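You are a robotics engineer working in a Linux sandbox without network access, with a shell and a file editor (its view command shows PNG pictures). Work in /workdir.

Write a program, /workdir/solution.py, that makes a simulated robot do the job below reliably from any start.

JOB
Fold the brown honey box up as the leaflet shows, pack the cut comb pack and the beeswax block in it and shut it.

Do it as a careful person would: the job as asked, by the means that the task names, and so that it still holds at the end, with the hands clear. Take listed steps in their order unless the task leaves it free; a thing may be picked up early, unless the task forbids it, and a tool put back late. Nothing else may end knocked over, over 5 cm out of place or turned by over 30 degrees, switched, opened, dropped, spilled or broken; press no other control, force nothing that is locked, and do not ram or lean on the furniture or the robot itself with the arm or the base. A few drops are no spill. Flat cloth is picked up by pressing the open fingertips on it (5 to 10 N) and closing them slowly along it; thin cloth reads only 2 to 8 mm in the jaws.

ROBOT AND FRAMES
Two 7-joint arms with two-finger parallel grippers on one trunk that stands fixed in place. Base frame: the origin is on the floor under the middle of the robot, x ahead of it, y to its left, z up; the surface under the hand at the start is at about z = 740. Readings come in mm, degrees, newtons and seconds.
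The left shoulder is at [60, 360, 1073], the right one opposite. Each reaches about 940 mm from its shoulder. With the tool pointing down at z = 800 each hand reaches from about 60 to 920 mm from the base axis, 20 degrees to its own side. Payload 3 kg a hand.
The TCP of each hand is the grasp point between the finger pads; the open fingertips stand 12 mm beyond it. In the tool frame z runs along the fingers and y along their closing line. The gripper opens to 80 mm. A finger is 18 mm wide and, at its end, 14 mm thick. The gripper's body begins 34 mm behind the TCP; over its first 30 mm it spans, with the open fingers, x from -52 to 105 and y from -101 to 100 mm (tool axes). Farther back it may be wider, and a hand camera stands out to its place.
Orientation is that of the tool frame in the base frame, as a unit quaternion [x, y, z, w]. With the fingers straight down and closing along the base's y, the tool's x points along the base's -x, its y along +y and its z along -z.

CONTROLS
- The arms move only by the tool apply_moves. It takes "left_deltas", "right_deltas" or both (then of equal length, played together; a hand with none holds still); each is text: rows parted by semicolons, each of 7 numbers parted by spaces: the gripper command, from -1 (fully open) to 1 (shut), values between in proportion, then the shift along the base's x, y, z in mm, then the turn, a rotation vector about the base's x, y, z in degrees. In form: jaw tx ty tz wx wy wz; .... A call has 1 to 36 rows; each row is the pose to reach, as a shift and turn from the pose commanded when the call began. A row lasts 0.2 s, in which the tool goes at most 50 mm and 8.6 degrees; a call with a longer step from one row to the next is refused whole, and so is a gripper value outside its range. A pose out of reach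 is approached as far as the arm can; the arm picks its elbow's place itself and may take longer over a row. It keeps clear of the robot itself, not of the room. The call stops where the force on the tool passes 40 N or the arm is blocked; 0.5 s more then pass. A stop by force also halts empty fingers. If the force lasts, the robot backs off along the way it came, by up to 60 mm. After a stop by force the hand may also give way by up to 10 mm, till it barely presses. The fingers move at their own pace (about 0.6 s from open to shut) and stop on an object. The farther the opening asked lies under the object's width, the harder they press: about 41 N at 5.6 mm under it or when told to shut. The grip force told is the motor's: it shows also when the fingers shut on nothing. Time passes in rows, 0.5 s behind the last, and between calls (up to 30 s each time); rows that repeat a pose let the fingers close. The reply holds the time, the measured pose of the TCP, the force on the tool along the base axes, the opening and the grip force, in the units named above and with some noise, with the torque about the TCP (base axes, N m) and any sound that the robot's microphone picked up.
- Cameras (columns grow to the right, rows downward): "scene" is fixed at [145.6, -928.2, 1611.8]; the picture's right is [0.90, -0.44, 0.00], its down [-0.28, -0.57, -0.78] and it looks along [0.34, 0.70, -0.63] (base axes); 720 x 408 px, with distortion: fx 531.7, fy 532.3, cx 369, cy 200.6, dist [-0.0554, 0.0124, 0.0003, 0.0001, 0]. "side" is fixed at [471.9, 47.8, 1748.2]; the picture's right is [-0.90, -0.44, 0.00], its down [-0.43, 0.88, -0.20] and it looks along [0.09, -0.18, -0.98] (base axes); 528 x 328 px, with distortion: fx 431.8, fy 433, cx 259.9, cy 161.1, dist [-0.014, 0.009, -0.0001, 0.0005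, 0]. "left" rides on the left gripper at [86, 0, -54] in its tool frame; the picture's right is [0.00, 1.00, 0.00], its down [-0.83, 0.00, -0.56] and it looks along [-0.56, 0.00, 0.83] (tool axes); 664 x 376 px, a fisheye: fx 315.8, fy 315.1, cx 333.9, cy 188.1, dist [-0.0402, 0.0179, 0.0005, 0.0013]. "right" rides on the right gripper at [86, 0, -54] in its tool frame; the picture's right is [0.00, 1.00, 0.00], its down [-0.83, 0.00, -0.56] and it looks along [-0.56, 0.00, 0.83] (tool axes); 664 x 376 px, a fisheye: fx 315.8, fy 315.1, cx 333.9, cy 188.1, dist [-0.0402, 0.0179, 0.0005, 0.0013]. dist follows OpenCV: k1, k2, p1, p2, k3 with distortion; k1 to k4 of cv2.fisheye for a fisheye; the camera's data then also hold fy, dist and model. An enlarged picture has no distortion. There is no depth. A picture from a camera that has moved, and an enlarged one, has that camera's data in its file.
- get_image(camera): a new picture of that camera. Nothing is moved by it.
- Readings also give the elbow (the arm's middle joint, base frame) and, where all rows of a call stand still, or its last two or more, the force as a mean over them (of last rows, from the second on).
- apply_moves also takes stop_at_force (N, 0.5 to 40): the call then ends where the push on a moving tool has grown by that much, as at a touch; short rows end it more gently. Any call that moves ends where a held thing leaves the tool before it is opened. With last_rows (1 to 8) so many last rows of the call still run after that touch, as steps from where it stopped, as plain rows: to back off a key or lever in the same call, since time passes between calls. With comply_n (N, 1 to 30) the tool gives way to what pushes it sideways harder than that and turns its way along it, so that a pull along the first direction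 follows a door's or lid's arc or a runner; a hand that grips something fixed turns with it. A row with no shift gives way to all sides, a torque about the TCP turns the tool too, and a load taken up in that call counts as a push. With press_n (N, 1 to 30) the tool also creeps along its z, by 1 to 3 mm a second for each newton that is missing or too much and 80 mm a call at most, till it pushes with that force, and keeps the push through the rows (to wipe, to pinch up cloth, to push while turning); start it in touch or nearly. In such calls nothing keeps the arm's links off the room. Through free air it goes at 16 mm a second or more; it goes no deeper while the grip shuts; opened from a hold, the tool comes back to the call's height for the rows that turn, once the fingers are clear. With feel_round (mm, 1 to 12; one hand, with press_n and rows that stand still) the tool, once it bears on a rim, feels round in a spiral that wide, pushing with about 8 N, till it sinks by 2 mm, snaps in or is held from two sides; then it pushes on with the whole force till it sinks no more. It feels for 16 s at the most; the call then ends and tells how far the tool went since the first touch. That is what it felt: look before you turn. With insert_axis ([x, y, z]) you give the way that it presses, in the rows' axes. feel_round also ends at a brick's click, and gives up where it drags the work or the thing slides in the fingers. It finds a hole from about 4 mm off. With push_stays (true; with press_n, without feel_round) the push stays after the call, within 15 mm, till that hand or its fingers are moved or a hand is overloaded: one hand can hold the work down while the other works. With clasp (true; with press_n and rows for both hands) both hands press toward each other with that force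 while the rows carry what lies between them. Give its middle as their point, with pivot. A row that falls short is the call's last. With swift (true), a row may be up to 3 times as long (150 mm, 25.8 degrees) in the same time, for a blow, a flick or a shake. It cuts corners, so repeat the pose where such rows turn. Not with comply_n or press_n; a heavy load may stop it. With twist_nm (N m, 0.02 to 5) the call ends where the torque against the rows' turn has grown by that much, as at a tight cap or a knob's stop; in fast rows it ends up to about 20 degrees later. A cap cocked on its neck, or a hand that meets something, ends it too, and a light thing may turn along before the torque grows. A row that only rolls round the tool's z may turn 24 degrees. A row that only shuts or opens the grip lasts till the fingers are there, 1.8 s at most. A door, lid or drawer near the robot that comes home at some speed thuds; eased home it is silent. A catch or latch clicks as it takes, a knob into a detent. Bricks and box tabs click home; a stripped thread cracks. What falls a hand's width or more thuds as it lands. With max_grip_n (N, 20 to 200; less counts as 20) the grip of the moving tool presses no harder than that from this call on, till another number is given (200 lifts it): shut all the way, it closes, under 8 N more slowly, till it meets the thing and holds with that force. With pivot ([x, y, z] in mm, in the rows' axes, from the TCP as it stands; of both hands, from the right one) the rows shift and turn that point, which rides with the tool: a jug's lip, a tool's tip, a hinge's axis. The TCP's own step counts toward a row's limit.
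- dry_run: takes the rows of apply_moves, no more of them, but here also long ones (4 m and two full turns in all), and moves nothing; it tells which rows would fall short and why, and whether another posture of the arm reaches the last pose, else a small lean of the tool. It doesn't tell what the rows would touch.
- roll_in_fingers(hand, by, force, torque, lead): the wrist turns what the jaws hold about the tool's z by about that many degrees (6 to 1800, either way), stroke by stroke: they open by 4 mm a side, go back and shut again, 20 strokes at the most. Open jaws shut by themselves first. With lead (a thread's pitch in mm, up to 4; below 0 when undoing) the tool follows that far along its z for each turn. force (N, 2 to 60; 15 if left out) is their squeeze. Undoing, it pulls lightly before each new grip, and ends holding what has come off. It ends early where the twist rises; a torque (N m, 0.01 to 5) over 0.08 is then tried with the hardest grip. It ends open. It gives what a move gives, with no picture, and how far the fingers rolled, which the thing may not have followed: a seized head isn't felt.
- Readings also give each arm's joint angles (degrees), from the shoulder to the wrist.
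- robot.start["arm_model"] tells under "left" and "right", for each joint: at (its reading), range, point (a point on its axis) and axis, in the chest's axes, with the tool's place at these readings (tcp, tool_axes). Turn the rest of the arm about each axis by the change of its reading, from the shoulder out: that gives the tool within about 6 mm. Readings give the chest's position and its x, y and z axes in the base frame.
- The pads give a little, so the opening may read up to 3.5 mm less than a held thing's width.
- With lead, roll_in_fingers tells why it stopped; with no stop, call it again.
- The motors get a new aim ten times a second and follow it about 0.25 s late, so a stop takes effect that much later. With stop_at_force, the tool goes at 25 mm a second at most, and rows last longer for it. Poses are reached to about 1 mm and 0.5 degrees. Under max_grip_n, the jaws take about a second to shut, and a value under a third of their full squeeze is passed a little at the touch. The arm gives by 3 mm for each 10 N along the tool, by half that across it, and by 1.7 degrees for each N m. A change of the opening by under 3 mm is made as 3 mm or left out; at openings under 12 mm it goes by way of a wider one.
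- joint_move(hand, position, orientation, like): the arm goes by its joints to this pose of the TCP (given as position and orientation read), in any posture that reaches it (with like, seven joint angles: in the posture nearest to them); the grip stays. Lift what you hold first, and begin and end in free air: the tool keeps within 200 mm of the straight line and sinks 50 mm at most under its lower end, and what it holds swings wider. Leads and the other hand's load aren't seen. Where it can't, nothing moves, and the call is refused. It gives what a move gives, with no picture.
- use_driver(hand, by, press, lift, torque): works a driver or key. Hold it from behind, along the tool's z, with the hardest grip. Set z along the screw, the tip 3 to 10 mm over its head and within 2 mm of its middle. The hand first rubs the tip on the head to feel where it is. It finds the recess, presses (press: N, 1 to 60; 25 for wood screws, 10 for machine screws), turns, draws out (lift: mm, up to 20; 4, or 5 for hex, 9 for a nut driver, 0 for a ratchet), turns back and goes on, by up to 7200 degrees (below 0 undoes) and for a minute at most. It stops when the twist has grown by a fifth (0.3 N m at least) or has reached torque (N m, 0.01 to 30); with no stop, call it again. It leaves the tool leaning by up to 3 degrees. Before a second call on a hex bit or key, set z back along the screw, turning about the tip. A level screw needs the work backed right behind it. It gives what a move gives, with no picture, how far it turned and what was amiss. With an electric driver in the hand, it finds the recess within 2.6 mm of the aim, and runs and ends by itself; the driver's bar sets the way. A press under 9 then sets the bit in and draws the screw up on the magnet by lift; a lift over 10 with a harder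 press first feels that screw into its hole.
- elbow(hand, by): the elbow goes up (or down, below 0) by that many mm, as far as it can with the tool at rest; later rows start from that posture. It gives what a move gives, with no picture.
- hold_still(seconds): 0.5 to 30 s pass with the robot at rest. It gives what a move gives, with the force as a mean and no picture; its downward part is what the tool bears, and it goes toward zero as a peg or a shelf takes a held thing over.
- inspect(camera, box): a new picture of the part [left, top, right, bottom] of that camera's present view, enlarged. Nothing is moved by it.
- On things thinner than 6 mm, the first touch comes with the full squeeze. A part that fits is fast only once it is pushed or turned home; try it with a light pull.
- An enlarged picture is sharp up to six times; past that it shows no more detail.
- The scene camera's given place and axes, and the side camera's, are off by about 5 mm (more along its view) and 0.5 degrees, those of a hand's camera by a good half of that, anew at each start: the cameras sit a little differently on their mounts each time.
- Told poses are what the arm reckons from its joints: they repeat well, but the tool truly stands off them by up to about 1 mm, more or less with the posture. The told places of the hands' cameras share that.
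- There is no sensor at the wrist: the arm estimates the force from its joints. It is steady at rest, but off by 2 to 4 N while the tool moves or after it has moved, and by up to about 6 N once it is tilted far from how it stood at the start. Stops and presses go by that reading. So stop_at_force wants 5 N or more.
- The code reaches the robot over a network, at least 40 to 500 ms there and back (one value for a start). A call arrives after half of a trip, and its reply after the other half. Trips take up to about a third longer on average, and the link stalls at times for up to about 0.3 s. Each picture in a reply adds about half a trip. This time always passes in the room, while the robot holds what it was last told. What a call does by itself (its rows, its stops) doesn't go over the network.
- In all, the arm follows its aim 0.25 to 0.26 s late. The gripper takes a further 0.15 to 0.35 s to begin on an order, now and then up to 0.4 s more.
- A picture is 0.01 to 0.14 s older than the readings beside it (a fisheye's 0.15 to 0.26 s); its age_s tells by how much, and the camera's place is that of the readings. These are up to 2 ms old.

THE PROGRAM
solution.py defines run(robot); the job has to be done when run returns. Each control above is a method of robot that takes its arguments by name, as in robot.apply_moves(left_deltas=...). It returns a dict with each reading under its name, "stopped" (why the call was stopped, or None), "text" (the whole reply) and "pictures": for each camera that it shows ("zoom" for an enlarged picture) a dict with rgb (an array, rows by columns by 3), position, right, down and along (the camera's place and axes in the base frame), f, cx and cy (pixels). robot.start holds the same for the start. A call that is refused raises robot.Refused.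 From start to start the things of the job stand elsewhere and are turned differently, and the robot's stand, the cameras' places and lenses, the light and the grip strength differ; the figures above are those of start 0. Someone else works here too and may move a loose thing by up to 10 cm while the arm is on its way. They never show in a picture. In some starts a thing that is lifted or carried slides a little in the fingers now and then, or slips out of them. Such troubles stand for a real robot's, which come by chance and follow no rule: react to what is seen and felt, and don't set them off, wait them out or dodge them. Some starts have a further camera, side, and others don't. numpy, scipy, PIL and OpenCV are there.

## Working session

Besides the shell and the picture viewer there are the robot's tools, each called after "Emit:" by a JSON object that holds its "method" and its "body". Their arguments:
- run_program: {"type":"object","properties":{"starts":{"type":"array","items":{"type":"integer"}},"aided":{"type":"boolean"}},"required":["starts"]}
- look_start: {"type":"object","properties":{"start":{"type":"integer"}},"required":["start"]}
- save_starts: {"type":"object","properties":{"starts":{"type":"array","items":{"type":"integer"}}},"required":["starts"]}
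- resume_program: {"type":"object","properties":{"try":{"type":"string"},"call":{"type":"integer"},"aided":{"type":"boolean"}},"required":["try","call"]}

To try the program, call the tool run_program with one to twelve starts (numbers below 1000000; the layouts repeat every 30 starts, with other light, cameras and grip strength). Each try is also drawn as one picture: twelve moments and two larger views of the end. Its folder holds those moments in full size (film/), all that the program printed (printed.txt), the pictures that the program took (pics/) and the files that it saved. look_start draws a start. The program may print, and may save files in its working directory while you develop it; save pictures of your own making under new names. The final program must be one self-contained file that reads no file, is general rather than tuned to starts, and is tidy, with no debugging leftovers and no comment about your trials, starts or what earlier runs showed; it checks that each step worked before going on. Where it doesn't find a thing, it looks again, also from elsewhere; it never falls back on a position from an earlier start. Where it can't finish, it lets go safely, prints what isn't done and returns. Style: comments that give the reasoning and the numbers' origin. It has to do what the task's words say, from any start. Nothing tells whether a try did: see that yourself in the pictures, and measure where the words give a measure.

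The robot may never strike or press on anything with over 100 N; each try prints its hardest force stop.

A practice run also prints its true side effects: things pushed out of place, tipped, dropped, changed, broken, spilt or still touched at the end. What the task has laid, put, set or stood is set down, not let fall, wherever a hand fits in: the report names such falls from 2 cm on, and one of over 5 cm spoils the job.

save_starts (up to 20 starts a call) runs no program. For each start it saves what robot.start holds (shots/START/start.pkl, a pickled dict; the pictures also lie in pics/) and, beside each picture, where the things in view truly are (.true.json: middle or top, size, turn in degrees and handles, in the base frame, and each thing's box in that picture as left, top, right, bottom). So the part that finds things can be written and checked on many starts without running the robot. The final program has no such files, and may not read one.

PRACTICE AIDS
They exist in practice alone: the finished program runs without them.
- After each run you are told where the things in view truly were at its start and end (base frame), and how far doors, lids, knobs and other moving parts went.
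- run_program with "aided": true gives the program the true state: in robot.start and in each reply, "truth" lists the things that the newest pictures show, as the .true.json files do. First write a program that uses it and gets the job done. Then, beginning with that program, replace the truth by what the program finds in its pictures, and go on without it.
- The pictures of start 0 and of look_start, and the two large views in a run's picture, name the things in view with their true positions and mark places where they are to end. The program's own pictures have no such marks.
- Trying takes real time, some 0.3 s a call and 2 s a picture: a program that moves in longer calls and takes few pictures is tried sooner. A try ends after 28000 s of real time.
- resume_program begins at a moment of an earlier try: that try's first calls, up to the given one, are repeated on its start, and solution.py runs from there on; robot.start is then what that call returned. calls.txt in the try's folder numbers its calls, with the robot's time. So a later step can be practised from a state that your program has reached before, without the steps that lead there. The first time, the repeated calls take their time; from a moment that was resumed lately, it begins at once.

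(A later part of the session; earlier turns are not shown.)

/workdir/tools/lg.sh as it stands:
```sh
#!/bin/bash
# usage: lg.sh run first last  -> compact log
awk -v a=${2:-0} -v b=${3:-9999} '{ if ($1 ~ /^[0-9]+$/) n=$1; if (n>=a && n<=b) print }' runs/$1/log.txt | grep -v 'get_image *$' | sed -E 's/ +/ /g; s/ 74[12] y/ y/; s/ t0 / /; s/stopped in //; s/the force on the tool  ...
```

```bash
cd /workdir; for s in 5 0; do echo == $s; grep -E "stand_back_wall|close_lid" runs/048_start$s/log.txt | sed -E 's/ +/ /g; s/ 74[12] y/ y/; s/ t0 / /; s/\)\([-0-9. ]*\) g/) g/g' | cut -c1-170 ; done
```

```text
== 5
358 784.4 stand_back_wall:1143 box 490 -54 y5.0 L(0.6 299.1 96.6) g0.0 f17.3 F(0 -0 1) 
361 792.9 stand_back_wall:1145 box 490 -54 y5.0 L(-0.1 213.2 14.8) g0.0 f16.8 F(-0 -0 1) bw=10 lf=76 
362 800.8 stand_back_wall:1146 box 490 -54 744 y5.0 t2 L(-0.8 111.7 104.1) g0.0 f17.7 F(1 1 0) l=30 bw=47 lf=73 lfe=91 rfe=91 fw=91 iw=97 
363 804.8 stand_back_wall:1146 box 490 -54 743 y5.0 t1 L(-1.0 47.3 106.2) g0.0 f17.2 F(1 1 1) lbe=89 l=27 bw=84 
364 806.5 stand_back_wall:1147 box 490 -54 y5.0 t1 hold_still l=26 bw=85 
365 813.5 stand_back_wall:1148 box 490 -54 y5.0 L(-0.0 299.1 146.7) g0.0 f17.5 F(0 -1 -0) lbe=84 rbe=84 l=12 bw=39 lfe=90 rfe=90 fw=90 
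366 815.0 stand_back_wall:1150 box 490 -54 y5.0 R(19.2 -51.7 105.8) g40.0 f0.1 F(-0 1 -2) bw=38 fw=89 
404 881.2 close_lid:1232 box 490 -54 y5.0 L(0.9 298.4 145.9) g0.0 f17.3 F(2 0 1) 
407 889.3 close_lid:1234 box 491 -54 y5.0 L(-1.1 163.8 69.7) g0.0 f17.1 F(1 1 2) 
408 897.3 close_lid:1235 box 491 -54 y5.0 L(-1.6 42.9 104.1) g0.0 f17.4 F(1 1 1) l=22 bw=90 iw=97 
409 900.0 close_lid:1235 box 491 -54 y5.0 L(-1.5 14.2 81.8) g0.0 f17.3 F(1 2 3) lbe=90 rbe=90 l=52 bw=91 
410 904.6 close_lid:1236 box 491 -55 y5.0 R(18.3 -91.6 80.2) g40.0 f0.1 F(-1 1 -4) fw=89 
411 906.0 close_lid:1237 box 491 -55 y5.0 L(-1.7 11.3 76.4) g0.0 f17.2 F(1 0 4) l=60 
413 918.4 close_lid:1240 box 491 -55 y5.0 R(18.6 -51.8 67.1) g40.0 f0.0 F(-3 -1 -1) bw=90 lf=108 iw=98 
414 922.2 close_lid:1242 box 491 -55 y5.0 L(-1.6 4.6 64.7) g0.0 f17.8 F(0 3 4) R(17.9 -56.2 49.8) g40.0 f0.1 F(-1 1 -0) l=75 lf=107 
415 925.0 close_lid:1244 box 491 -55 y5.0 R(18.2 -86.4 53.1) g40.0 f0.0 F(-2 3 -2) lf=98 
416 926.3 close_lid:1246 box 491 -55 y5.0 L(-1.3 3.6 60.3) g0.0 f17.2 F(2 1 4) l=80 lf=97 
417 927.3 close_lid:1246 box 491 -56 y5.0 L(-1.9 2.5 56.6) g0.0 f16.8 F(0 0 4) l=84 bw=91 lf=95 
418 928.4 close_lid:1246 box 491 -56 y5.0 L(-1.5 2.2 54.1) g0.0 f17.7 F(1 1 4) l=87 bw=90 lf=93 
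419 929.4 close_lid:1246 box 491 -56 y5.0 L(-1.7 1.0 51.2) g0.0 f17.8 F(0 -0 5) l=90 lf=90 
420 930.5 close_lid:1246 box 491 -56 y5.0 L(-1.5 1.0 49.1) g0.0 f17.6 F(1 2 8) l=92 bw=91 lf=88 
421 941.1 close_lid:1249 box 491 -56 y5.0 hold_still l=93 bw=90 wt=81 
422 942.7 close_lid:1250 box 491 -56 y5.0 L(-1.6 1.1 56.9) g0.0 f18.0 F(1 -0 0) lbe=89 rbe=89 bw=87 lf=87 
423 944.4 close_lid:1251 box 491 -56 y5.0 L(-1.3 40.7 116.9) g0.0 f16.9 F(1 -1 0) R(18.2 -115.4 105.4) g40.0 f0.0 F(-2 1 -2) 
== 0
390 938.7 stand_back_wall:1143 box 534 -90 y15.0 L(-1.1 300.7 95.3) g0.0 f31.8 F(1 -2 -0) 
393 947.7 stand_back_wall:1145 box 534 -90 y15.0 L(-2.0 214.1 13.1) g0.0 f31.7 F(2 -2 -2) 
394 956.0 stand_back_wall:1146 box 536 -91 743 y15.0 t1 L(-4.2 115.0 102.8) g0.0 f32.0 F(-0 -2 -1) rfe=91 lfe=91 bw=34 fw=91 l=48 lf=52 
395 960.2 stand_back_wall:1146 box 536 -91 y15.0 L(-4.0 50.9 105.0) g0.0 f31.9 F(0 -3 1) lbe=88 bw=67 l=51 
396 962.0 stand_back_wall:1147 box 536 -91 y15.0 hold_still 
397 969.5 stand_back_wall:1148 box 536 -91 y15.0 L(-3.5 302.3 146.3) g0.0 f31.5 F(1 -4 -1) lbe=82 rbe=81 bw=28 l=25 lf=57 
398 971.9 stand_back_wall:1150 box 536 -90 y15.0 R(15.3 -46.6 106.0) g39.9 f0.1 F(-0 -1 1) rfe=90 lfe=90 fw=89 
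434 1043.2 close_lid:1232 box 533 -84 y16.0 L(-1.0 298.6 144.2) g0.0 f31.8 F(1 -1 1) 
437 1051.8 close_lid:1234 box 533 -84 y16.0 L(-1.8 162.8 68.5) g0.0 f31.2 F(-0 -2 -1) fw=90 lf=63 
438 1059.8 close_lid:1235 box 534 -84 y16.0 L(-2.8 43.5 102.1) g0.0 f31.7 F(1 -3 2) lbe=88 bw=74 fw=89 wt=82 l=47 
439 1062.7 close_lid:1235 box 534 -84 y16.0 L(-2.8 14.0 80.3) g0.0 f31.2 F(1 -4 4) lbe=90 rbe=90 bw=90 fw=90 iw=97 l=55 
440 1067.5 close_lid:1236 box 534 -84 y16.0 R(16.5 -90.3 80.4) g39.9 f0.0 F(-0 -0 -0) bw=91 fw=89 iw=98 
441 1069.1 close_lid:1237 box 534 -85 y16.0 L(-2.7 10.7 75.1) g0.0 f31.8 F(-1 -3 2) l=61 
443 1083.3 close_lid:1240 box 534 -85 y16.0 R(17.4 -50.7 66.9) g39.9 f0.0 F(-0 -4 1) lbe=89 rbe=89 bw=88 l=65 lf=106 
444 1087.3 close_lid:1242 box 533 -83 y16.0 L(-2.4 2.4 62.9) g0.0 f31.8 F(1 -2 1) R(17.9 -56.9 49.6) g39.9 f0.0 F(-1 -3 1) llw=94 bw=86 wt=81 l=82 lf=92 
445 1090.3 close_lid:1244 box 533 -83 y16.0 R(18.0 -86.7 53.3) g39.9 f0.0 F(-1 -0 -1) 
446 1091.8 close_lid:1246 box 534 -84 y16.0 L(-2.8 1.7 58.9) g0.0 f31.9 F(1 -3 3) l=86 lf=91 
447 1093.0 close_lid:1246 box 534 -84 y16.0 L(-2.6 0.3 55.0) g0.0 f31.7 F(-1 -2 2) bw=87 l=89 lf=90 
448 1094.2 close_lid:1246 box 534 -84 y16.0 L(-2.7 0.1 52.9) g0.0 f32.3 F(1 -3 1) lbe=90 bw=88 l=91 lf=88 
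449 1095.4 close_lid:1246 box 534 -84 y16.0 L(-3.0 -1.0 49.8) g0.0 f32.3 F(-0 -4 5) lbe=91 bw=89 l=93 lf=87 
450 1096.6 close_lid:1246 box 534 -84 y16.0 L(-2.7 -1.4 48.0) g0.0 f31.8 F(-0 -3 8) ls=90 l=94 lf=86 
451 1107.4 close_lid:1249 box 534 -84 y16.0 hold_still 
452 1109.2 close_lid:1250 box 534 -84 y16.0 L(-3.1 -1.7 55.1) g0.0 f31.8 F(1 -3 1) lbe=89 bw=87 l=95 lf=84 
453 1111.0 close_lid:1251 box 534 -84 y16.0 L(-3.0 37.9 115.6) g0.0 f31.3 F(-0 -4 -0) R(15.9 -116.0 104.9) g39.9 f0.1 F(-1 -1 0) 
```

```bash
cd /workdir; for s in 8 5 13; do echo == $s; grep -E "lock_front" runs/048_start$s/log.txt | sed -E 's/ +/ /g; s/ 74[12] y/ y/; s/ t0 / /; s/lock_front://; s/box [-0-9]* [-0-9]* //' | cut -c1-170 | sed -n '9,26p'; done
```

```text
== 8
245 541.0 1016 y2.5 R(0.4 -64.0 19.1)(0.5 -35.6 21.6) g28.5 f1.7 F(3 -2 0) rs=85 rfe=89 fw=88 wt=48 iw=97 ls=85 lfe=89 STOP stopped in row 2 (right hand): the held thing 
246 542.4 1016 y2.1 R(1.1 -63.2 18.1)(0.9 -35.4 20.6) g27.9 f1.5 F(2 -0 1) rs=86 rfe=90 wt=50 iw=95 ls=86 lfe=90 STOP stopped in row 1 (right hand): the held thing left t
247 543.2 1016 y2.5 R(-0.1 -63.4 17.6)(-0.1 -35.6 20.1) g27.9 f0.7 F(2 0 3) rfe=89 wt=52 lfe=89 
248 545.1 1016 y2.1 R(1.4 -63.0 14.5)(1.4 -45.6 15.1) g17.4 f3.3 F(2 -1 0) rs=87 rfe=90 fw=89 wt=56 iw=108 ls=87 lfe=90 STOP stopped in row 2 (right hand): the held thing
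249 545.9 1016 y2.1 R(1.6 -62.9 14.5)(1.5 -45.5 15.1) g17.4 f2.9 F(1 -1 2) 
250 546.9 1016 743 y2.5 t1 R(0.9 -63.4 16.8)(0.9 -53.5 16.8) g9.9 f3.7 F(2 -1 -1) rs=88 fw=90 wt=59 iw=119 l=1 ls=88 STOP stopped in row 2 (right hand): the held thing le
251 548.5 1016 y2.5 t1 R(1.0 -63.1 16.7)(1.0 -51.3 16.7) g11.8 f1.9 F(2 -0 -0) wt=56 iw=118 l=0 
252 550.1 1018 y2.5 R(0.5 -63.7 17.5)(0.4 -51.9 17.5) g11.8 f2.2 F(1 1 1) 
253 551.7 1020 y2.5 R(0.9 -63.5 13.0)(0.9 -51.7 13.0) g11.8 f2.0 F(2 -2 3) iw=119 
254 552.7 1020 y2.1 R(1.4 -63.1 12.6)(1.4 -51.3 12.6) g11.8 f1.9 F(0 -1 5) 
255 553.7 1020 y2.5 R(0.3 -63.2 11.6)(0.3 -51.4 11.6) g11.8 f1.7 F(-0 -1 8) wt=57 iw=118 
256 554.7 1020 y2.1 R(1.3 -62.8 10.5)(1.2 -51.0 10.5) g11.8 f2.7 F(-2 -2 10) wt=59 iw=116 
257 556.0 1024 y1.5 R(1.8 -63.3 10.5)(1.7 -54.3 10.5) g9.0 f28.4 F(-1 1 8) wt=61 bw=-1 iw=118 l=1 
258 557.0 1026 743 y1.8 t1 R(0.8 -63.4 11.2)(0.7 -54.4 11.2) g9.0 f28.2 F(-4 -1 11) rlw=1 bw=-2 
259 558.0 1026 743 y1.8 t1 R(1.1 -63.4 11.8)(1.0 -54.4 11.8) g9.0 f27.6 F(-4 -2 14) bw=-1 
260 559.0 1026 744 y1.8 t2 R(1.4 -63.7 12.7)(1.3 -54.7 12.7) g9.0 f27.6 F(-6 -3 20) rlw=2 
261 560.0 1026 745 y1.8 t2 R(1.7 -63.5 13.7)(1.6 -54.5 13.7) g9.0 f27.9 F(-4 -4 19) l=0 
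262 561.0 1026 745 y2.1 t3 R(0.6 -63.6 14.4)(0.5 -54.6 14.4) g9.0 f27.7 F(-6 -4 22) rlw=3 wt=62 
== 5
222 496.5 1016 y2.5 R(0.6 -63.2 25.5)(0.5 -30.9 28.6) g32.5 f13.6 F(-3 3 21) ls=82 rs=82 lfe=89 rfe=89 fw=88 wt=28 iw=102 
223 498.1 1016 y2.5 R(0.8 -63.2 20.7)(0.6 -36.4 21.9) g26.8 f15.6 F(-0 6 16) ls=84 rs=84 fw=89 wt=36 iw=108 
224 499.2 1016 y2.5 R(0.7 -63.2 19.2)(0.6 -41.9 19.4) g21.3 f16.6 F(0 4 3) ls=86 rs=86 lfe=90 rfe=90 wt=43 iw=112 
225 500.8 1018 y2.5 R(-0.3 -63.2 17.8)(-0.4 -50.2 17.8) g13.0 f3.5 F(-3 -3 4) ls=87 rs=87 fw=90 wt=51 iw=120 
226 502.5 1020 y2.5 R(-0.3 -63.1 14.4)(-0.3 -49.7 14.4) g13.4 f4.9 F(-1 -4 6) fw=91 
227 503.5 1020 y2.5 R(-0.3 -62.9 12.6)(-0.3 -49.7 12.6) g13.2 f3.9 F(-2 -4 8) fw=90 wt=52 
228 504.6 1020 y2.5 R(0.0 -63.0 11.6)(-0.0 -49.6 11.6) g13.4 f4.5 F(-3 -4 11) fw=91 
229 505.6 1020 y2.5 R(0.4 -63.2 10.8)(0.3 -50.0 10.8) g13.2 f4.2 F(-5 -6 15) wt=53 
230 506.9 1024 y2.5 R(0.7 -63.0 10.3)(0.6 -54.1 10.2) g8.9 f21.8 F(-6 -5 15) ls=88 rs=88 wt=58 iw=121 
231 508.0 1026 y2.5 R(0.7 -63.0 10.2)(0.6 -54.1 10.2) g8.9 f21.7 F(-7 -5 15) wt=59 iw=120 
232 509.0 1026 y2.5 R(0.6 -63.0 10.4)(0.5 -54.1 10.4) g8.9 f21.7 F(-9 -4 15) wt=60 iw=119 
233 510.1 1026 y2.8 R(-0.8 -63.0 10.6)(-0.8 -54.1 10.5) g8.9 f22.2 F(-8 -4 17) fw=90 wt=61 iw=118 
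234 511.1 1026 y2.8 R(-0.9 -63.1 11.1)(-0.9 -54.0 11.0) g9.1 f22.0 F(-8 -6 15) wt=67 iw=112 
235 512.1 1026 y2.8 R(-1.4 -63.1 11.8)(-1.4 -53.8 11.8) g9.3 f21.7 F(-10 -7 21) ls=89 rs=89 rlw=1 wt=80 iw=101 heard: click, click
236 513.1 1026 y2.8 t1 R(-1.3 -63.3 12.8)(-1.4 -54.0 12.8) g9.3 f22.4 F(-14 -8 25) 
237 514.2 1029 y2.8 R(-2.4 -67.2 15.4)(-2.3 -46.8 15.5) g20.4 f0.0 F(-17 -6 34) fw=91 wt=82 iw=98 
238 516.8 1030 y3.2 R(-3.6 -72.2 90.0)(-3.3 -42.0 90.0) g30.2 f0.0 F(0 0 -1) fw=89 iw=97 
== 13
231 543.2 1016 y2.1 R(1.7 -62.8 23.2)(1.6 -32.6 26.1) g30.4 f12.4 F(-0 -1 17) lfe=89 iw=101 wt=36 ls=83 fw=88 rfe=89 rs=83 
232 544.4 1016 y2.1 R(2.1 -62.9 20.7)(2.0 -38.9 21.7) g24.0 f22.6 F(-1 4 17) iw=109 wt=40 ls=85 fw=89 rs=85 
233 545.5 1016 y2.1 R(1.8 -62.6 19.2)(1.7 -45.4 19.4) g17.2 f22.1 F(2 1 8) lfe=90 iw=114 wt=48 ls=86 rfe=90 rs=86 
234 547.1 1018 y2.1 R(-0.2 -63.3 16.4)(-0.2 -51.4 16.5) g11.9 f2.0 F(1 -0 1) iw=118 wt=56 ls=88 fw=90 rs=88 STOP stopped in row 3 (right hand): the held thing left the to
235 548.4 1018 y2.1 R(0.7 -63.1 17.6)(0.7 -51.2 17.5) g11.9 f3.0 F(2 -1 0) 
236 550.0 1020 y2.1 R(1.7 -63.3 14.4)(1.7 -51.4 14.4) g11.9 f2.6 F(1 -2 4) iw=119 wt=55 
237 551.1 1020 y2.5 R(0.7 -63.2 12.9)(0.7 -51.3 12.9) g11.9 f2.3 F(-1 -2 7) wt=56 
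238 552.2 1020 y2.1 R(1.4 -63.1 11.9)(1.3 -51.3 11.9) g11.8 f2.0 F(-0 0 9) 
239 553.3 1020 y2.1 R(1.5 -63.0 10.8)(1.4 -51.2 10.7) g11.8 f2.3 F(-2 -1 12) iw=118 wt=58 
240 554.7 1024 y1.8 R(2.2 -63.5 10.5)(2.1 -54.6 10.4) g8.9 f18.9 F(-3 -3 12) l=1 iw=119 wt=60 fw=91 bw=-1 
241 555.8 1026 y1.8 t1 R(2.3 -63.6 11.0)(2.3 -54.7 11.0) g8.9 f18.4 F(-1 -2 12) 
242 556.9 1026 743 y1.8 t1 R(2.5 -63.3 11.9)(2.4 -54.4 11.9) g8.9 f18.7 F(-4 -3 17) l=0 rlw=1 bw=0 
243 557.9 1026 744 y2.1 t2 R(1.4 -63.3 12.8)(1.3 -54.3 12.8) g9.0 f18.6 F(-4 -3 18) iw=118 rlw=2 wt=61 fw=90 
244 559.2 1026 744 y2.1 t2 R(1.4 -63.4 13.4)(1.3 -54.3 13.4) g9.1 f19.3 F(-7 -5 22) iw=113 wt=67 bw=-1 
245 560.3 1026 745 y2.1 t2 R(1.5 -62.5 14.1)(1.5 -53.4 14.1) g9.1 f19.6 F(-7 -3 23) iw=109 wt=71 
246 561.4 1026 745 y2.5 t3 R(0.4 -62.7 14.8)(0.4 -53.3 14.8) g9.4 f20.0 F(-8 -4 26) iw=101 rlw=3 wt=79 ls=89 rs=89 
247 562.7 1029 743 y2.5 t1 R(-1.4 -66.7 16.4)(-1.3 -46.4 16.5) g20.3 f0.0 F(-12 -3 35) iw=97 rlw=2 wt=82 fw=91 bw=0 heard: click, click
248 565.4 1030 y2.5 R(-2.4 -74.0 89.9)(-2.1 -43.6 89.9) g30.4 f0.1 F(0 -0 -0) iw=96 wt=83 fw=89 
```

```bash
cd /workdir; tools/lg.sh 048_start8 262 292 175 | sed -E 's/lock_front://; s/box [-0-9]* [-0-9]* //'; for s in 0 16 10; do echo == $s; grep -E "lock_front:10(2[0-9]|30)" runs/048_start$s/log.txt | sed -E 's/ +/ /g; s/ 74[12] y/ y/; s/ t0 / /; s/lock_front://; s/box [-0-9]* [-0-9]* //' | cut -c1-150 | tail -n 9; done
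```

```text
262 561.0 1026 745 y2.1 t3 R(0.6 -63.6 14.4)(0.5 -54.6 14.4) g9.0 f27.7 F(-6 -4 22) rlw=3 wt=62 
263 562.0 1026 746 y2.1 t4 R(1.2 -62.5 15.4)(1.1 -53.5 15.4) g9.0 f28.2 F(-7 -4 23) rlw=4 wt=63 bw=0 iw=117 
264 563.0 1029 743 y2.1 t1 R(-0.6 -66.7 17.0)(-0.8 -46.9 17.0) g19.8 f0.1 F(-11 -4 32) rlw=2 fw=91 wt=71 iw=100 
265 565.6 1030 y2.1 R(-3.0 -65.3 90.6)(-3.1 -35.5 90.8) g29.8 f0.0 F(-1 -0 0) rfe=88 rlw=1 fw=58 wt=37 iw=70 lfe=89 
266 568.4 lift_off:615 y2.1 L(-189.6 376.4 229.9)(-109.7 373.2 229.9) g80.0 f0.0 F(1 1 3) rs=86 ls=87 
267 571.7 view:494 y2.1 R(36.9 -24.8 204.6)(-42.5 -25.3 204.5) g79.4 f0.0 F(2 -1 0) 
 SEE 583.4 -37.1 y2.1 err(0.5 1.8 0.0) fw=57/58 wt=82/37 iw=98/70 rs=87/86 rfe=84/88 rbe=128/77 ls=87/87 lfe=120/89 lbe=122/78 ag 0.93 0.93 True
269 573.1 view:494 y2.1 R(40.2 -30.6 204.5)(-39.2 -31.1 204.4) g79.4 f0.1 F(2 -0 -2) 
 SEE 583.3 -37.1 y2.2 err(0.3 1.9 0.1) fw=57/58 wt=35/37 iw=69/70 rs=87/86 rfe=84/88 rbe=128/77 ls=87/87 lfe=120/89 lbe=122/78 ag 0.95 0.96 True
271 576.7 1010 y2.1 R(1.0 -147.0 130.3)(1.0 -107.6 130.3) g39.4 f0.1 F(0 1 -0) 
272 579.3 hold_down:611 y2.1 L(-40.8 162.0 6.0)(39.2 161.9 5.6) g80.0 f0.1 F(1 2 3) 
273 581.7 hold_down:612 y2.1 L(-40.1 161.5 2.6)(39.9 161.5 2.6) g80.0 f0.1 F(-3 6 23) 
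274 583.1 1012 y2.1 R(0.7 -136.8 46.2)(0.5 -102.8 66.1) g39.4 f0.0 F(2 -1 -1) 
275 587.3 1013 y2.1 R(-0.2 -68.8 50.3)(-0.2 -34.5 69.8) g39.4 f0.1 F(-4 -3 9) rfe=90 fw=70 wt=46 iw=69 
276 588.7 1016 y2.1 R(-0.2 -60.2 50.5)(-0.1 -25.8 68.5) g38.8 f0.1 F(-4 -1 18) rs=88 rfe=101 fw=80 wt=57 iw=56 
277 589.9 1016 y2.1 R(0.1 -58.2 48.3)(0.1 -22.1 62.4) g38.8 f0.2 F(-8 -3 26) rs=92 rfe=99 fw=81 wt=72 iw=48 ls=88 
278 591.1 1016 y2.1 R(0.3 -58.7 47.4)(0.4 -21.9 58.2) g38.4 f0.0 F(-10 -1 34) rfe=97 fw=80 wt=79 bw=-1 iw=40 l=1 ls=89 
279 592.2 1016 y2.5 R(0.1 -71.6 48.1)(0.6 -33.0 57.6) g39.7 f0.0 F(3 -2 3) rfe=92 fw=67 wt=56 iw=60 STOP row 3 (right hand):  at 44 N 
280 596.0 draw_out:589 y2.5 R(-0.8 -99.2 111.1)(-0.1 -36.6 126.6) g64.5 f0.0 F(2 -1 -1) rfe=91 fw=58 wt=42 
281 597.0 draw_out:591 y2.5 R(-1.4 -99.3 191.5)(-0.8 -36.7 206.8) g64.5 f0.0 F(0 1 -2) rs=86 ls=87 
282 600.1 draw_out:592 y2.5 R(-146.0 -294.7 227.8)(-210.4 -292.1 227.8) g64.5 f0.0 F(2 -1 -1) l=0 
283 604.0 draw_out:589 y2.8 L(-38.7 151.5 72.1)(41.3 150.5 71.9) g80.0 f0.0 F(1 1 2) 
284 605.2 draw_out:591 y2.8 L(-38.4 150.9 152.1)(41.6 149.9 151.9) g80.0 f0.1 F(1 1 3) 
285 608.0 draw_out:592 y2.8 L(-186.4 368.2 229.6)(-106.5 364.1 229.8) g80.0 f0.1 F(0 2 1) 
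286 610.5 view:494 y2.8 R(37.4 -41.3 202.4)(-42.2 -40.2 202.8) g79.7 f0.0 F(2 -2 -1) 
 SEE 584.1 -26.6 y2.6 err(0.2 1.4 -0.2) fw=57/58 wt=33/42 iw=68/60 rs=86/86 rfe=84/91 rbe=128/77 ls=87/87 lfe=120/89 lbe=122/78 ag 0.95 0.96 True
288 614.1 1010 y3.0 R(-2.2 -147.7 127.2)(-1.9 -108.0 127.4) g39.7 f0.1 F(2 1 -0) 
289 616.9 hold_down:611 y2.8 L(-40.0 161.5 5.6)(40.0 161.4 5.4) g80.0 f0.0 F(1 1 1) 
290 619.3 hold_down:612 y2.8 L(-40.3 161.6 2.7)(39.7 161.5 2.7) g80.0 f0.0 F(-4 6 23) bw=0 
291 620.8 1012 y2.8 R(-1.6 -137.5 44.0)(-1.5 -103.2 64.0) g39.7 f0.1 F(0 -0 -1) 
292 625.0 1013 y2.5 R(-0.7 -68.5 49.7)(-0.7 -34.3 69.4) g39.4 f0.0 F(-5 -5 12) rs=87 rfe=97 fw=72 wt=54 iw=59 
== 0
255 620.2 1024 y3.9 R(-0.6 -62.0 10.2)(-0.6 -53.2 10.2) g8.8 f28.6 F(-2 1 11) bw=-1 fw=91 wt=59 iw=120 
256 621.5 1026 y3.9 t1 R(-0.6 -62.1 10.6)(-0.6 -53.3 10.6) g8.8 f27.8 F(-4 -1 14) wt=60 l=1 
257 622.7 1026 743 y3.9 t1 R(-0.2 -62.2 11.5)(-0.2 -53.4 11.5) g8.8 f28.8 F(-5 -2 16) rlw=1 l=0 
258 623.9 1026 744 y3.9 t2 R(-0.0 -61.9 12.5)(-0.1 -53.2 12.5) g8.8 f28.4 F(-7 -3 19) rlw=2 iw=119 l=1 
259 625.1 1026 745 y3.9 t2 R(0.3 -61.9 13.3)(0.2 -53.1 13.3) g8.8 f28.1 F(-7 -2 21) wt=61 
260 626.3 1026 745 y4.3 t3 R(-0.9 -62.1 14.1)(-0.9 -53.3 14.1) g8.8 f28.6 F(-8 -4 24) fw=90 wt=62 rlw=3 iw=118 l=0 
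261 628.0 1026 745 y4.3 t3 R(-0.9 -62.3 14.5)(-0.9 -53.1 14.5) g9.2 f21.3 F(-8 -5 26) wt=73 iw=108 
262 629.4 1029 y4.3 t1 R(-2.6 -66.3 16.4)(-2.5 -46.1 16.5) g20.2 f0.0 F(-12 -3 34) ls=89 rs=89 bw=0 fw=91 wt=82 rlw=2 iw=98 heard: click, click
263 632.2 1030 y4.5 R(-4.8 -73.7 89.2)(-4.5 -43.5 89.2) g30.2 f0.1 F(-1 -0 0) fw=89 iw=97 
== 16
249 549.2 1024 y-1.1 t1 R(2.4 -63.1 10.3)(2.2 -54.1 10.3) g9.0 f17.6 F(1 -2 13) fw=91 wt=59 bw=-2 iw=120 l=1 
250 551.0 1026 743 y-1.1 t1 R(2.4 -63.1 11.1)(2.3 -54.1 11.2) g9.0 f17.7 F(-1 -2 17) wt=60 rlw=1 
251 552.0 1026 743 y-1.1 t1 R(2.4 -63.1 11.8)(2.3 -54.1 11.8) g9.0 f17.2 F(-6 -3 17) iw=119 
252 553.0 1026 744 y-1.1 t2 R(2.6 -63.0 12.4)(2.4 -54.0 12.4) g9.0 f17.8 F(-4 -3 18) bw=-1 rlw=2 
253 554.0 1026 745 y-1.1 t2 R(2.5 -63.1 13.2)(2.4 -54.1 13.2) g9.0 f17.9 F(-7 -5 26) fw=90 wt=62 iw=117 
254 555.0 1026 745 y-1.1 t3 R(2.5 -63.2 13.8)(2.3 -54.0 13.9) g9.2 f17.4 F(-7 -5 26) wt=70 iw=110 rlw=3 
255 556.0 1026 746 y-0.7 t3 R(1.4 -63.2 15.3)(1.3 -53.8 15.3) g9.4 f18.3 F(-8 -7 28) wt=76 iw=105 l=0 
256 557.0 1029 743 y-0.7 t1 R(-0.6 -67.7 17.0)(-0.8 -47.3 17.1) g20.4 f0.1 F(-12 -4 34) ls=89 fw=91 wt=82 bw=0 iw=98 rs=89 rlw=2 heard: click, click
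257 559.6 1030 y-0.7 R(-2.1 -74.0 90.0)(-2.3 -43.6 90.2) g30.4 f0.0 F(-1 -1 1) fw=89 iw=97 
== 10
320 634.8 1024 y-2.1 R(1.8 -62.4 10.3)(1.7 -53.6 10.3) g8.8 f17.0 F(-3 0 11) bw=-1 wt=60 iw=120 
321 635.7 1026 y-2.1 R(1.9 -62.4 10.5)(1.8 -53.6 10.5) g8.8 f17.0 F(-2 -2 14) iw=119 
322 636.7 1026 743 y-2.1 t1 R(1.9 -62.3 11.1)(1.8 -53.5 11.1) g8.8 f17.3 F(-4 -5 17) rlw=1 bw=0 
323 637.6 1026 743 y-2.1 t1 R(2.0 -62.0 11.9)(1.9 -53.2 11.9) g8.8 f17.5 F(-5 -3 18) wt=61 
324 638.6 1026 744 y-2.1 t2 R(2.1 -62.3 12.5)(2.0 -53.1 12.5) g9.2 f17.1 F(-7 -6 23) rlw=2 fw=90 wt=65 iw=115 
325 639.6 1026 744 y-1.8 t2 R(0.9 -62.3 13.1)(0.8 -53.1 13.1) g9.2 f17.7 F(-7 -7 25) wt=72 iw=108 
326 640.6 1026 745 y-1.8 t3 R(0.9 -62.2 13.9)(0.9 -53.0 13.9) g9.2 f18.5 F(-9 -8 27) rlw=3 rs=89 ls=89 wt=80 iw=101 heard: click, click
327 641.7 1029 y-1.8 t1 R(-0.8 -66.4 15.8)(-0.8 -46.0 15.9) g20.4 f0.1 F(-12 -5 34) rlw=2 fw=91 wt=81 iw=98 
328 644.3 1030 y-1.8 R(-0.4 -74.5 90.0)(-0.5 -44.2 90.0) g30.3 f0.1 F(-0 -0 -0) fw=89 wt=82 iw=97 
```

```bash
cd /workdir; grep -n -E "STOP|lift_off|draw_out:592" runs/048_start10/log.txt | sed -E 's/ +/ /g; s/ 74[12] y/ y/; s/ t0 / /; s/box [-0-9]* [-0-9]* //; s/stopped in//; s/the force on the tool passed its limit//' | cut -d: -f2- | cut -c1-170 | head -40; grep -n -E "^ ?2(2[5-9]|3[0-6]) " runs/048_start8/log.txt | cut -c1-130
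```

```text
111 208.8 lift_off:615 y1.5 L(-149.6 380.9 229.2)(-69.7 378.5 229.4) g79.9 f0.0 F(-0 0 0) 
147 262.0 bite:781 y0.0 R(122.0 1.4 0.6)(63.2 0.4 2.6) g58.8 f0.7 F(-1 -2 3) rs=1 STOP  row 1 (right hand):  at 40 N (the reading
150 269.1 draw_out:592 y0.0 R(-58.4 -285.5 229.5)(-138.0 -286.0 229.5) g79.6 f0.2 F(0 1 0) 
151 269.9 draw_out:592 y0.0 L(-138.0 374.3 229.6)(-58.1 374.2 230.0) g79.9 f0.2 F(-0 -1 0) 
172 302.1 bite:781 y-0.7 R(125.3 5.3 0.7)(53.7 3.6 3.3) g71.7 f3.3 F(1 1 0) rs=13 fw=1 STOP  row 1 (right hand):  at 40 N (the reading
173 302.9 draw_out:592 y-0.7 L(-123.6 372.4 229.7)(-43.7 373.3 230.1) g79.9 f0.0 F(1 -1 4) 
176 310.8 draw_out:592 y-0.7 R(-34.8 -286.6 229.3)(-114.4 -287.3 228.5) g79.6 f0.0 F(0 0 1) 
184 323.7 bite:781 y-1.1 R(123.2 2.0 0.6)(51.1 1.1 2.8) g72.1 f0.1 F(1 1 0) rs=13 STOP  row 1 (right hand):  at 40 N (the reading
185 324.5 draw_out:592 y-1.1 L(-118.9 370.9 229.9)(-39.0 372.2 230.3) g79.9 f0.1 F(1 -1 2) 
188 331.7 draw_out:592 y-1.1 R(-26.9 -286.8 229.2)(-106.8 -288.4 228.6) g79.9 f0.1 F(0 1 -1) 
204 359.4 draw_out:592 y-0.7 L(-107.2 370.8 229.9)(-27.3 371.7 230.3) g79.9 f0.1 F(-1 -0 2) 
205 361.4 draw_out:592 y-0.7 R(-19.8 -287.8 229.6)(-99.4 -288.6 229.2) g79.6 f0.1 F(-0 0 0) 
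238 432.5 lift_off:615 y-1.8 L(-101.4 369.6 230.4)(-21.5 371.6 230.2) g79.9 f0.0 F(-1 2 2) 
255 480.1 lift_off:615 y-2.1 R(0.4 -287.3 229.0)(-79.2 -290.1 228.6) g79.6 f0.1 F(0 0 0) wt=0 
287 559.2 lift_off:615 y-1.8 L(-101.7 360.5 229.9)(-21.8 362.5 230.1) g79.9 f0.0 F(1 -1 -1) rs=78 ls=80 
298 599.2 lift_off:615 y-1.8 L(-87.8 361.5 229.8)(-38.3 363.1 229.8) g49.6 f0.1 F(-2 2 1) bw=0 
313 626.7 lock_front:1016 y-1.5 R(1.2 -62.6 20.0)(1.2 -52.1 20.0) g10.5 f7.3 F(1 1 -0) rs=87 ls=87 fw=91 wt=53 iw=122 STOP  row 2 (right hand): the held thing left the to
329 646.7 lift_off:615 y-1.8 L(-104.4 358.3 228.9)(-24.5 360.6 229.1) g79.9 f0.1 F(-2 0 3) 
395 772.1 stroke:802 y-3.6 L(-53.5 172.8 16.1)(-46.1 172.8 13.7) g7.8 f40.4 F(-7 -0 19) llw=142 STOP  row 9 (left hand): the held thing left the tool; the commanded pose 
412 801.2 bite:781 y-3.9 L(2.7 204.1 3.3)(2.8 252.7 1.3) g48.6 f0.6 F(-1 1 4) STOP  row 1 (left hand):  at 40 N (the readings
413 802.0 draw_out:592 y-3.9 R(-2.5 -289.5 229.7)(-82.2 -295.0 229.5) g79.9 f0.2 F(1 -0 -0) 
416 809.5 draw_out:592 y-3.9 L(-123.8 363.5 228.4)(-50.5 368.3 228.2) g73.4 f0.1 F(-0 1 3) 
471 930.5 draw_out:592 y-4.0 L(-88.9 379.3 228.8)(-88.9 379.3 228.8) g0.0 f34.9 F(-1 0 1) 
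472 933.1 draw_out:592 y-4.0 R(-2.9 -277.6 229.6)(-82.6 -283.1 229.8) g79.9 f0.2 F(1 1 -0) 
481 943.0 draw_out:592 y-4.0 L(-128.5 376.0 228.7)(-48.8 381.4 229.3) g79.9 f0.1 F(-2 -0 3) 
482 944.2 draw_out:592 y-4.0 R(-2.6 -277.9 229.8)(-82.3 -283.4 229.6) g79.9 f0.1 F(1 -1 0) 
493 958.2 draw_out:592 y-4.0 L(-128.8 376.0 228.6)(-49.1 381.6 228.8) g79.9 f0.0 F(-2 1 3) 
494 959.4 draw_out:592 y-4.0 R(-2.9 -276.1 230.5)(-82.6 -281.5 230.1) g79.9 f0.0 F(0 -1 -0) 
505 974.1 draw_out:592 y-4.0 L(-128.4 376.1 228.6)(-48.7 381.8 228.8) g79.9 f0.1 F(-2 1 2) 
506 975.2 draw_out:592 y-4.0 R(-3.4 -277.5 231.0)(-83.1 -282.6 230.8) g79.9 f0.0 F(0 0 0) 
517 989.2 draw_out:592 y-4.0 L(-128.6 375.8 228.9)(-48.9 381.5 229.1) g79.9 f0.0 F(-1 -1 2) 
518 990.4 draw_out:592 y-4.0 R(-3.5 -277.8 230.0)(-83.2 -282.9 230.2) g79.9 f0.0 F(2 -0 1) 
525 998.8 draw_out:592 y-4.0 L(-128.5 375.6 228.9)(-48.8 381.4 229.3) g79.9 f0.1 F(-0 0 0) 
526 1000.8 draw_out:592 y-4.0 R(-2.4 -275.5 230.6)(-82.1 -281.1 230.8) g79.9 f0.1 F(0 1 0) 
253:225  484.7 raise_front:988 box 578 -34 742 y2.0 t0 R(-0.4 -179.1 7.6)(-0.4 -179.1 7.6) g0.0 f34.3 F(1 -0 1) 
254:226  489.1 raise_front:990 box 578 -34 742 y1.8 t0 L(-24.3 42.7 11.2)(25.6 42.8 11.3) g49.9 f0.0 F(1 2 2) 
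255:227  492.3 raise_front:991 box 578 -34 741 y1.8 t0 L(-24.1 42.8 4.4)(26.1 43.0 4.8) g50.2 f0.2 F(-0 3 21) 
256:228  500.1 raise_front:992 box 579 -34 741 y2.1 t0 R(-0.2 -40.7 53.7)(-0.2 -40.7 53.7) g0.0 f33.6 F(2 -14 6) rs=78 rfe=152 rbe
257:229  501.3 raise_front:992 box 579 -33 741 y2.1 t0 R(0.3 -35.0 50.0)(0.3 -35.0 50.0) g0.0 f33.9 F(-3 -17 20) fw=100 wt=61 iw=1
258:230  507.9 raise_front:995 box 579 -33 741 y2.1 t0 hold_still rfe=153 rbe=77 wt=62 iw=16 
259:231  511.9 raise_front:996 box 580 -33 741 y2.5 t0 R(-4.5 -128.9 96.2)(-4.5 -128.9 96.2) g0.0 f34.3 F(1 0 -2) rfe=91 fw=57 wt=
260:232  515.1 lift_off:615 box 579 -33 742 y2.1 t0 L(-170.0 370.1 229.1)(-120.2 368.4 229.3) g49.9 f0.0 F(2 0 1) bw=0 
261:233  516.7 view:494 box 579 -33 742 y2.1 t0 R(37.6 -33.8 202.1)(-42.4 -33.2 202.7) g80.0 f0.0 F(1 -0 -0) 
262:234  516.7 view:495 box 579 -33 742 y2.1 t0 get_image 
264:235  520.3 lock_front:1010 box 579 -33 742 y2.0 t0 R(1.5 -148.6 127.9)(1.1 -108.7 128.5) g40.0 f0.0 F(3 -1 -1) 
265:236  522.9 hold_down:611 box 579 -33 742 y2.1 t0 L(-39.7 161.7 5.3)(40.3 162.2 5.7) g80.0 f0.1 F(1 3 3) 
```

```bash
cd /workdir; grep -h -o "left the tool.*" runs/*/printed.txt runs/*/calls.txt 2>/dev/null | sort | uniq -c | head; grep -h -o "passed its limit.*" runs/*/printed.txt | sort | uniq -c | sort -rn| head -3; tools/lg.sh 048_start10 392 412 150 | sed -E 's/box [-0-9]* [-0-9]* //'; head -c 600 runs/048_start10/calls.txt
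```

```text
      6 left the tool; the commanded pose is now the measured one
     24 passed its limit at 40 N (the readings are from after the stop); the commanded pose is now the measured one
     10 passed its limit 
      2 passed its limit at 44 N (the readings are from after the stop); the commanded pose is now the measured one
392 759.2 bite:779 y-3.5 L(-102.1 172.1 0.5)(-37.2 172.6 2.5) g64.9 f0.3 F(-5 0 24) 
393 760.4 bite:781 y-3.6 L(-102.5 172.0 0.9)(-39.9 172.3 2.5) g62.6 f10.8 F(-6 1 26) llw=27 
394 768.4 stroke:802 y-3.6 L(-61.9 172.8 16.6)(-40.3 172.7 7.4) g23.5 f0.0 F(-7 -2 19) llw=126 
395 772.1 stroke:802 y-3.6 L(-53.5 172.8 16.1)(-46.1 172.8 13.7) g7.8 f40.4 F(-7 -0 19) llw=142 STOP row 9 (left hand): the held thing lef
396 772.9 stroke:802 y-3.6 L(-55.5 173.4 9.8)(-41.7 173.5 6.1) g14.3 f1.5 F(-2 -1 32) llw=155 
397 777.4 stroke:803 y-3.6 hold_still llw=156 
398 780.6 stroke:805 y-3.6 L(-84.9 173.5 22.9)(-41.8 173.8 6.2) g46.2 f0.0 F(0 -0 21) llw=92 
399 782.4 stroke:808 y-3.5 L(-85.9 172.5 34.0)(-42.7 172.8 15.8) g46.9 f0.0 F(-2 -0 3) 
400 783.8 stroke:809 y-3.5 L(-121.4 172.9 106.2)(-41.5 173.2 107.8) g79.9 f0.0 F(-0 -0 1) 
401 785.3 view:494 y-3.5 L(20.2 195.2 158.1)(100.1 195.1 159.4) g79.9 f0.1 F(-2 -1 2) 
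 SEE 484.3 -35.7 y-3.6 err(2.3 0.4 -0.1) fw=88/89 wt=82/82 iw=98/97 rs=89/89 rfe=121/90 rbe=121/79 rlw=86/87 ls=93/89 lfe=120/90 lbe=100/78 llw=91/92 
403 787.4 view:494 y-3.5 L(-106.3 195.2 158.1)(-26.4 195.1 159.6) g79.9 f0.1 F(-2 -0 0) 
 SEE 483.3 -36.3 y-3.7 err(1.3 -0.2 -0.2) fw=88/89 wt=82/82 iw=98/97 rs=91/89 rfe=121/90 rbe=121/79 rlw=86/87 ls=89/89 lfe=120/90 lbe=100/78 llw=91/92
405 791.2 view:494 y-3.5 L(-22.0 37.9 157.8)(-21.6 117.8 159.3) g79.9 f0.0 F(-2 0 3) 
 SEE 484.1 -34.4 y-3.7 err(2.0 1.7 -0.2) fw=87/89 wt=82/82 iw=98/97 rs=90/89 rfe=121/90 rbe=121/79 rlw=86/87 ls=89/89 lfe=120/90 lbe=100/78 llw=91/92 
407 793.9 bite:772 y-3.5 L(1.3 204.8 5.8)(1.8 258.8 2.5) g54.1 f0.1 F(-1 1 2) 
408 795.7 bite:773 y-3.5 L(1.7 205.5 3.4)(1.9 259.2 0.8) g53.7 f0.1 F(-6 1 17) 
409 797.5 bite:775 y-3.5 L(2.7 203.8 3.4)(2.3 259.1 1.0) g55.4 f6.2 F(-3 15 18) 
410 799.4 bite:777 y-3.6 L(2.2 203.3 2.8)(2.4 256.7 1.0) g53.4 f0.1 F(-8 10 38) 
411 800.2 bite:779 y-3.6 L(2.2 203.3 2.8)(2.4 256.6 1.0) g53.4 f0.0 F(-7 9 36) 
412 801.2 bite:781 y-3.9 L(2.7 204.1 3.3)(2.8 252.7 1.3) g48.6 f0.6 F(-1 1 4) STOP row 1 (left hand):  at 40 N 
1 3.2 s apply_moves
2 3.3 s get_image
3 3.5 s get_image
4 5.9 s apply_moves
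5 8.2 s apply_moves
6 8.3 s get_image
7 10.8 s apply_moves
8 10.8 s get_image
9 13.5 s apply_moves
10 13.5 s get_image
11 16.5 s apply_moves
12 20.7 s apply_moves
13 20.7 s get_image
14 23.2 s apply_moves
15 23.2 s get_image
16 25.9 s apply_moves
17 26.0 s get_image
18 30.5 s apply_moves
19 32.6 s apply_moves
20 32.6 s get_image
21 32.8 s get_image
22 34.7 s apply_moves
23 37.5 s apply_moves
24 37.5 s get_image
25 38.6 s apply_moves
26 40.8 s apply_moves
27 43.4 s apply_moves
28 46.7 s apply_moves
29 48.1 s apply_moves
```

```bash
cd /workdir; cut -c1-260 runs/049_start5/printed.txt | grep -v -E "^(left|right)_|^chest|^time|^picture" | head -40
```

```text
start 0.0 (array([ 17,  11,   4, 111,  -1,  58,  21]), array([ 193,  314, 1368])) (array([  3,  -8,   3, 129,   0,  59,   6]), array([  96, -353, 1397]))
left joints allow a turn about the tool's z of: [170.0, -250.0]
right joints allow a turn about the tool's z of: [250.0, -170.0]
rest 3.0 (array([ 13, -26,  -9, 159,  -5,  46, -82]), array([  -1,  387, 1393])) (array([ 13, -26,  -9, 159,  -5,  46, -81]), array([  -1, -387, 1393]))
a 10.3 (array([ 13, -26,  -9, 159,  -5,  47, -81]), array([   0,  387, 1393])) (array([ 38,   6,   1, 127, -12,  55, -44]), array([ 151, -286, 1378]))
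b 17.5 (array([ 13, -26,  -9, 159,  -5,  47, -81]), array([   0,  387, 1393])) (array([ 10, -26,  -6, 159,  -4,  46, -82]), array([  -2, -380, 1393]))
a 24.8 (array([ 13, -26,  -9, 159,  -5,  47, -81]), array([   0,  387, 1393])) (array([ 37,   6,   2, 127, -12,  55, -43]), array([ 151, -287, 1378]))
b 32.0 (array([ 13, -26,  -9, 159,  -5,  47, -81]), array([   0,  387, 1393])) (array([ 10, -26,  -6, 159,  -4,  46, -82]), array([  -2, -379, 1393]))
jm 33.0 (array([ 13, -26,  -9, 159,  -5,  47, -81]), array([   0,  387, 1393])) (array([ 12, -26,  -8, 159,  -5,  47, -81]), array([   0, -385, 1393]))
[0.3 0.  0.2] time_s: 33.0|left_position: [419.8, 329.6, 982.3]|left_orientation: [0.706, 0.708, -0.001, 0.0]|left_force: [-0.3, -1.3, 0.8]|left_ft_torque: [0.18, -
jm 35.1 (array([ 13, -26,  -9, 159,  -5,  47, -81]), array([   0,  387, 1393])) (array([ 58, -42, -56, 157, -41,  58, -54]), array([  25, -548, 1337]))
[-0.3 -0.1 -0.4] time_s: 35.1|left_position: [419.7, 329.7, 982.3]|left_orientation: [0.706, 0.708, -0.001, 0.001]|left_force: [-1.0, -1.6, 0.8]|left_ft_torque: [0.04,
jm 36.6 (array([ 13, -26,  -9, 159,  -5,  47, -81]), array([   0,  387, 1393])) (array([ 34, -29, -31, 158, -19,  49, -71]), array([   7, -447, 1383]))
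[ 0.5 -0.1  0.1] time_s: 36.6|left_position: [419.8, 329.8, 982.2]|left_orientation: [0.706, 0.708, -0.001, 0.0]|left_force: [-0.4, -1.6, 1.1]|left_ft_torque: [0.09, -
hold 42.6 (array([  28,   16,   -6,  133,   56,   33, -116]), array([ 208,  290, 1355])) (array([  40,   17,  -16,  140,   91,   43, -146]), array([ 204, -268, 1351]))
0 30 [ 0.2 -0.2 -0.1];0 40 [ 0.5 -0.   0.7];0 48 [-0.1  0.2  0.5];0 55 [-0.3  0.2 -0.4];0 62 [ 0.   1.9 -0.3];70  arm can: row 1 (row 1: the arm would meet the other arm; short by 5.0 mm and 3.0 degrees)
top 51.3 (array([ 66,  34, -29, 104, -10,  67, -45]), array([ 193,  159, 1293])) (array([  40,   17,  -16,  140,   91,   43, -146]), array([ 204, -268, 1351]))
hold 56.9 (array([  28,   16,   -5,  132,   56,   34, -116]), array([ 209,  291, 1355])) (array([  41,   13,  -14,  147,   96,   41, -150]), array([ 184, -277, 1363]))
-45 30 [0.8 0.7 0.4];-45 40 [0.9 0.4 0.4];-45 48 [ 0.7  0.1 -0.2];-45 55 [ 0.6  0.2 -0.1];-45 62 [-0.3  0.1 -0.1];70  arm can: row 3 (row 3: the arm would meet the other arm; short by 5.0 mm and 3.0 degrees)
top 67.7 (array([ 12,  42,  38,  95, -48,  90, -23]), array([ 304,  256, 1264])) (array([  41,   13,  -14,  147,   96,   41, -150]), array([ 184, -278, 1364]))
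push 200 50 73.1 (array([-66,  58,  62, 149, -34,  10, -71]), array([ 244,  594, 1207])) (array([  41,    3,  -14,  150,   86,   39, -139]), array([ 145, -312, 1385]))
push 160 90 74.9 (array([-66,  61,  68, 150, -32,  10, -68]), array([ 248,  596, 1198])) (array([  41,    3,  -14,  150,   86,   39, -139]), array([ 145, -312, 1385]))
push 60 100 76.1 (array([-46,  58,  65, 144, -28,   0, -59]), array([ 312,  513, 1214])) (array([  41,    3,  -14,  150,   86,   39, -139]), array([ 145, -312, 1385]))
push 55 70 77.1 (array([-42,  60,  60, 142, -29,  -3, -61]), array([ 327,  502, 1196])) (array([  41,    3,  -14,  150,   86,   39, -139]), array([ 145, -312, 1385]))
push 10 60 78.3 (array([-25,  49,  55, 137, -23,  -2, -52]), array([ 332,  411, 1246])) (array([  41,    3,  -14,  150,   86,   39, -139]), array([ 145, -312, 1385]))
```

```bash
cd /workdir; cat tools/ed.py; cat tools/tv.py; for s in 5 0; do tools/lg.sh 048_start$s 420 | grep SEE | tail -1; done; for s in 13 16; do echo == $s; tools/lg.sh 048_start$s 400 999 200| grep -E "SEE" | tail -4 | sed -E 's/(fw|wt|iw|rs|ls|rfe|lfe|rbe|lbe)=[-0-9/]* //g'; done
```

```text
def sub(path, *pairs):
    s = open(path).read()
    for a, b in pairs:
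        assert s.count(a) == 1, (path, s.count(a), a[:80])
        s = s.replace(a, b)
    open(path, 'w').write(s)
def between(path, first, last, new):
    """replace from the start of `first` up to (not including) `last`"""
    s = open(path).read()
    assert s.count(first) == 1, (path, s.count(first), first)
    i = s.index(first); j = s.index(last, i + 1) if last else len(s)
    open(path, 'w').write(s[:i] + new + s[j:])
import sys,json,glob,pickle,time,numpy as np,cv2
from PIL import Image
exec(open('/workdir/src/a_core.py').read()+open('/workdir/src/b_vision.py').read())
np.set_printoptions(precision=1,suppress=True,linewidth=200)
def load(p):
    d=json.load(open(p+'.json'))
    for k in('position','right','down','along'): d[k]=np.array(d[k])
    d['rgb']=np.array(Image.open(p+'.png').convert('RGB')); return d
def truths(run):
    f=open(run+'/truth.pkl','rb'); out=[]
    try:
        while 1: out.append(pickle.load(f))
    except EOFError: return out
def runpics(run): return [p[:-4] for p in sorted(glob.glob(run+'/pics/*.png')) if '/000_' not in p]
FLAT={**{n:0. for n in CREASES}}
def pix(view,xy):
    H,W=view.table.shape; U,V=np.meshgrid(np.arange(W,dtype=np.float32),np.arange(H,dtype=np.float32))
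    return np.c_[view.sample(U,xy[None])[0],view.sample(V,xy[None])[0]]
def draw(view,state,S=2):
    im=cv2.resize(view.picture['rgb'],None,fx=S,fy=S,interpolation=cv2.INTER_CUBIC); P=box_pieces(state)
    w,n=outline(view,P)
    for u,v in pix(view,view.cast(w@np.vstack(P))): cv2.circle(im,(int((u+.5)*S),int((v+.5)*S)),1,(255,0,255),-1)
    w,n,r,_=find_edges(view,P,2.5)
    if len(r):
        for u,v in pix(view,view.cast(view.position+r@view.axes.T)): cv2.circle(im,(int((u+.5)*S),int((v+.5)*S)),1,(0,255,255),-1)
    return im
 SEE 489.8 -54.6 y4.7 err(-1.1 1.5 -0.3) fw=88/89 wt=79/81 iw=98/98 bw=89/87 l=92/93 lf=87/87 rs=92/90 rfe=104/90 rbe=100/89 rlw=91/90 ls=89/90 lfe=111/90 lbe=125/89 llw=95/94 ag 0.93 0.92 True
 SEE 529.4 -83.8 y15.7 err(-4.3 1.5 -0.3) fw=89/89 wt=81/81 iw=98/98 bw=88/87 l=92/95 lf=87/84 rs=90/90 rfe=84/90 rbe=128/89 rlw=90/90 ls=89/90 lfe=96/90 lbe=122/89 llw=95/94 ag 0.89 0.88 True
== 13
 SEE 511.5 -171.6 y1.8 err(0.1 90.4 0.8) bw=88/34 l=65/64 lf=85/46 rlw=97/93 llw=99/94 ag 0.00 0.00 0.00 0.00 False
 SEE 511.5 -171.6 y1.8 err(0.5 113.4 0.8) bw=88/24 l=92/46 lf=87/46 rlw=97/93 llw=99/94 ag 0.01 0.04 0.33 0.30 Fals
 SEE 511.5 -171.6 y1.8 err(0.5 113.4 0.8) bw=88/24 l=92/46 lf=87/46 rlw=97/93 llw=99/94 ag 0.13 0.10 0.65 0.67 Fals
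 SEE 514.5 -279.8 y1.0 err(1.6 5.2 -0.0) bw=36/24 l=36/46 lf=87/46 rlw=94/93 llw=99/94 ag 0.20 0.45 0.79 0.83 True
== 16
 SEE 530.4 -63.2 y-1.5 err(-3.6 -2.3 -0.5) bw=88/52 l=92/54 lf=87/-16 rlw=91/92 llw=97/94 ag 0.57 0.62 0.57 0.62
 SEE 533.0 -64.3 y-1.4 err(-0.9 -3.3 -0.4) bw=56/52 l=49/54 lf=87/-16 rlw=91/92 llw=96/94 ag 0.73 0.88 True
 SEE 533.0 -64.3 y-1.4 err(-5.3 5.4 1.6) bw=56/52 l=49/54 lf=87/-16 rlw=91/86 llw=96/94 ag 0.66 0.65 0.65 0.64 F
 SEE 537.0 -71.6 y-3.5 err(-0.9 -1.7 -0.5) bw=56/52 l=50/54 lf=87/-16 rlw=86/86 llw=96/94 ag 0.69 0.64 0.66 0.75
```

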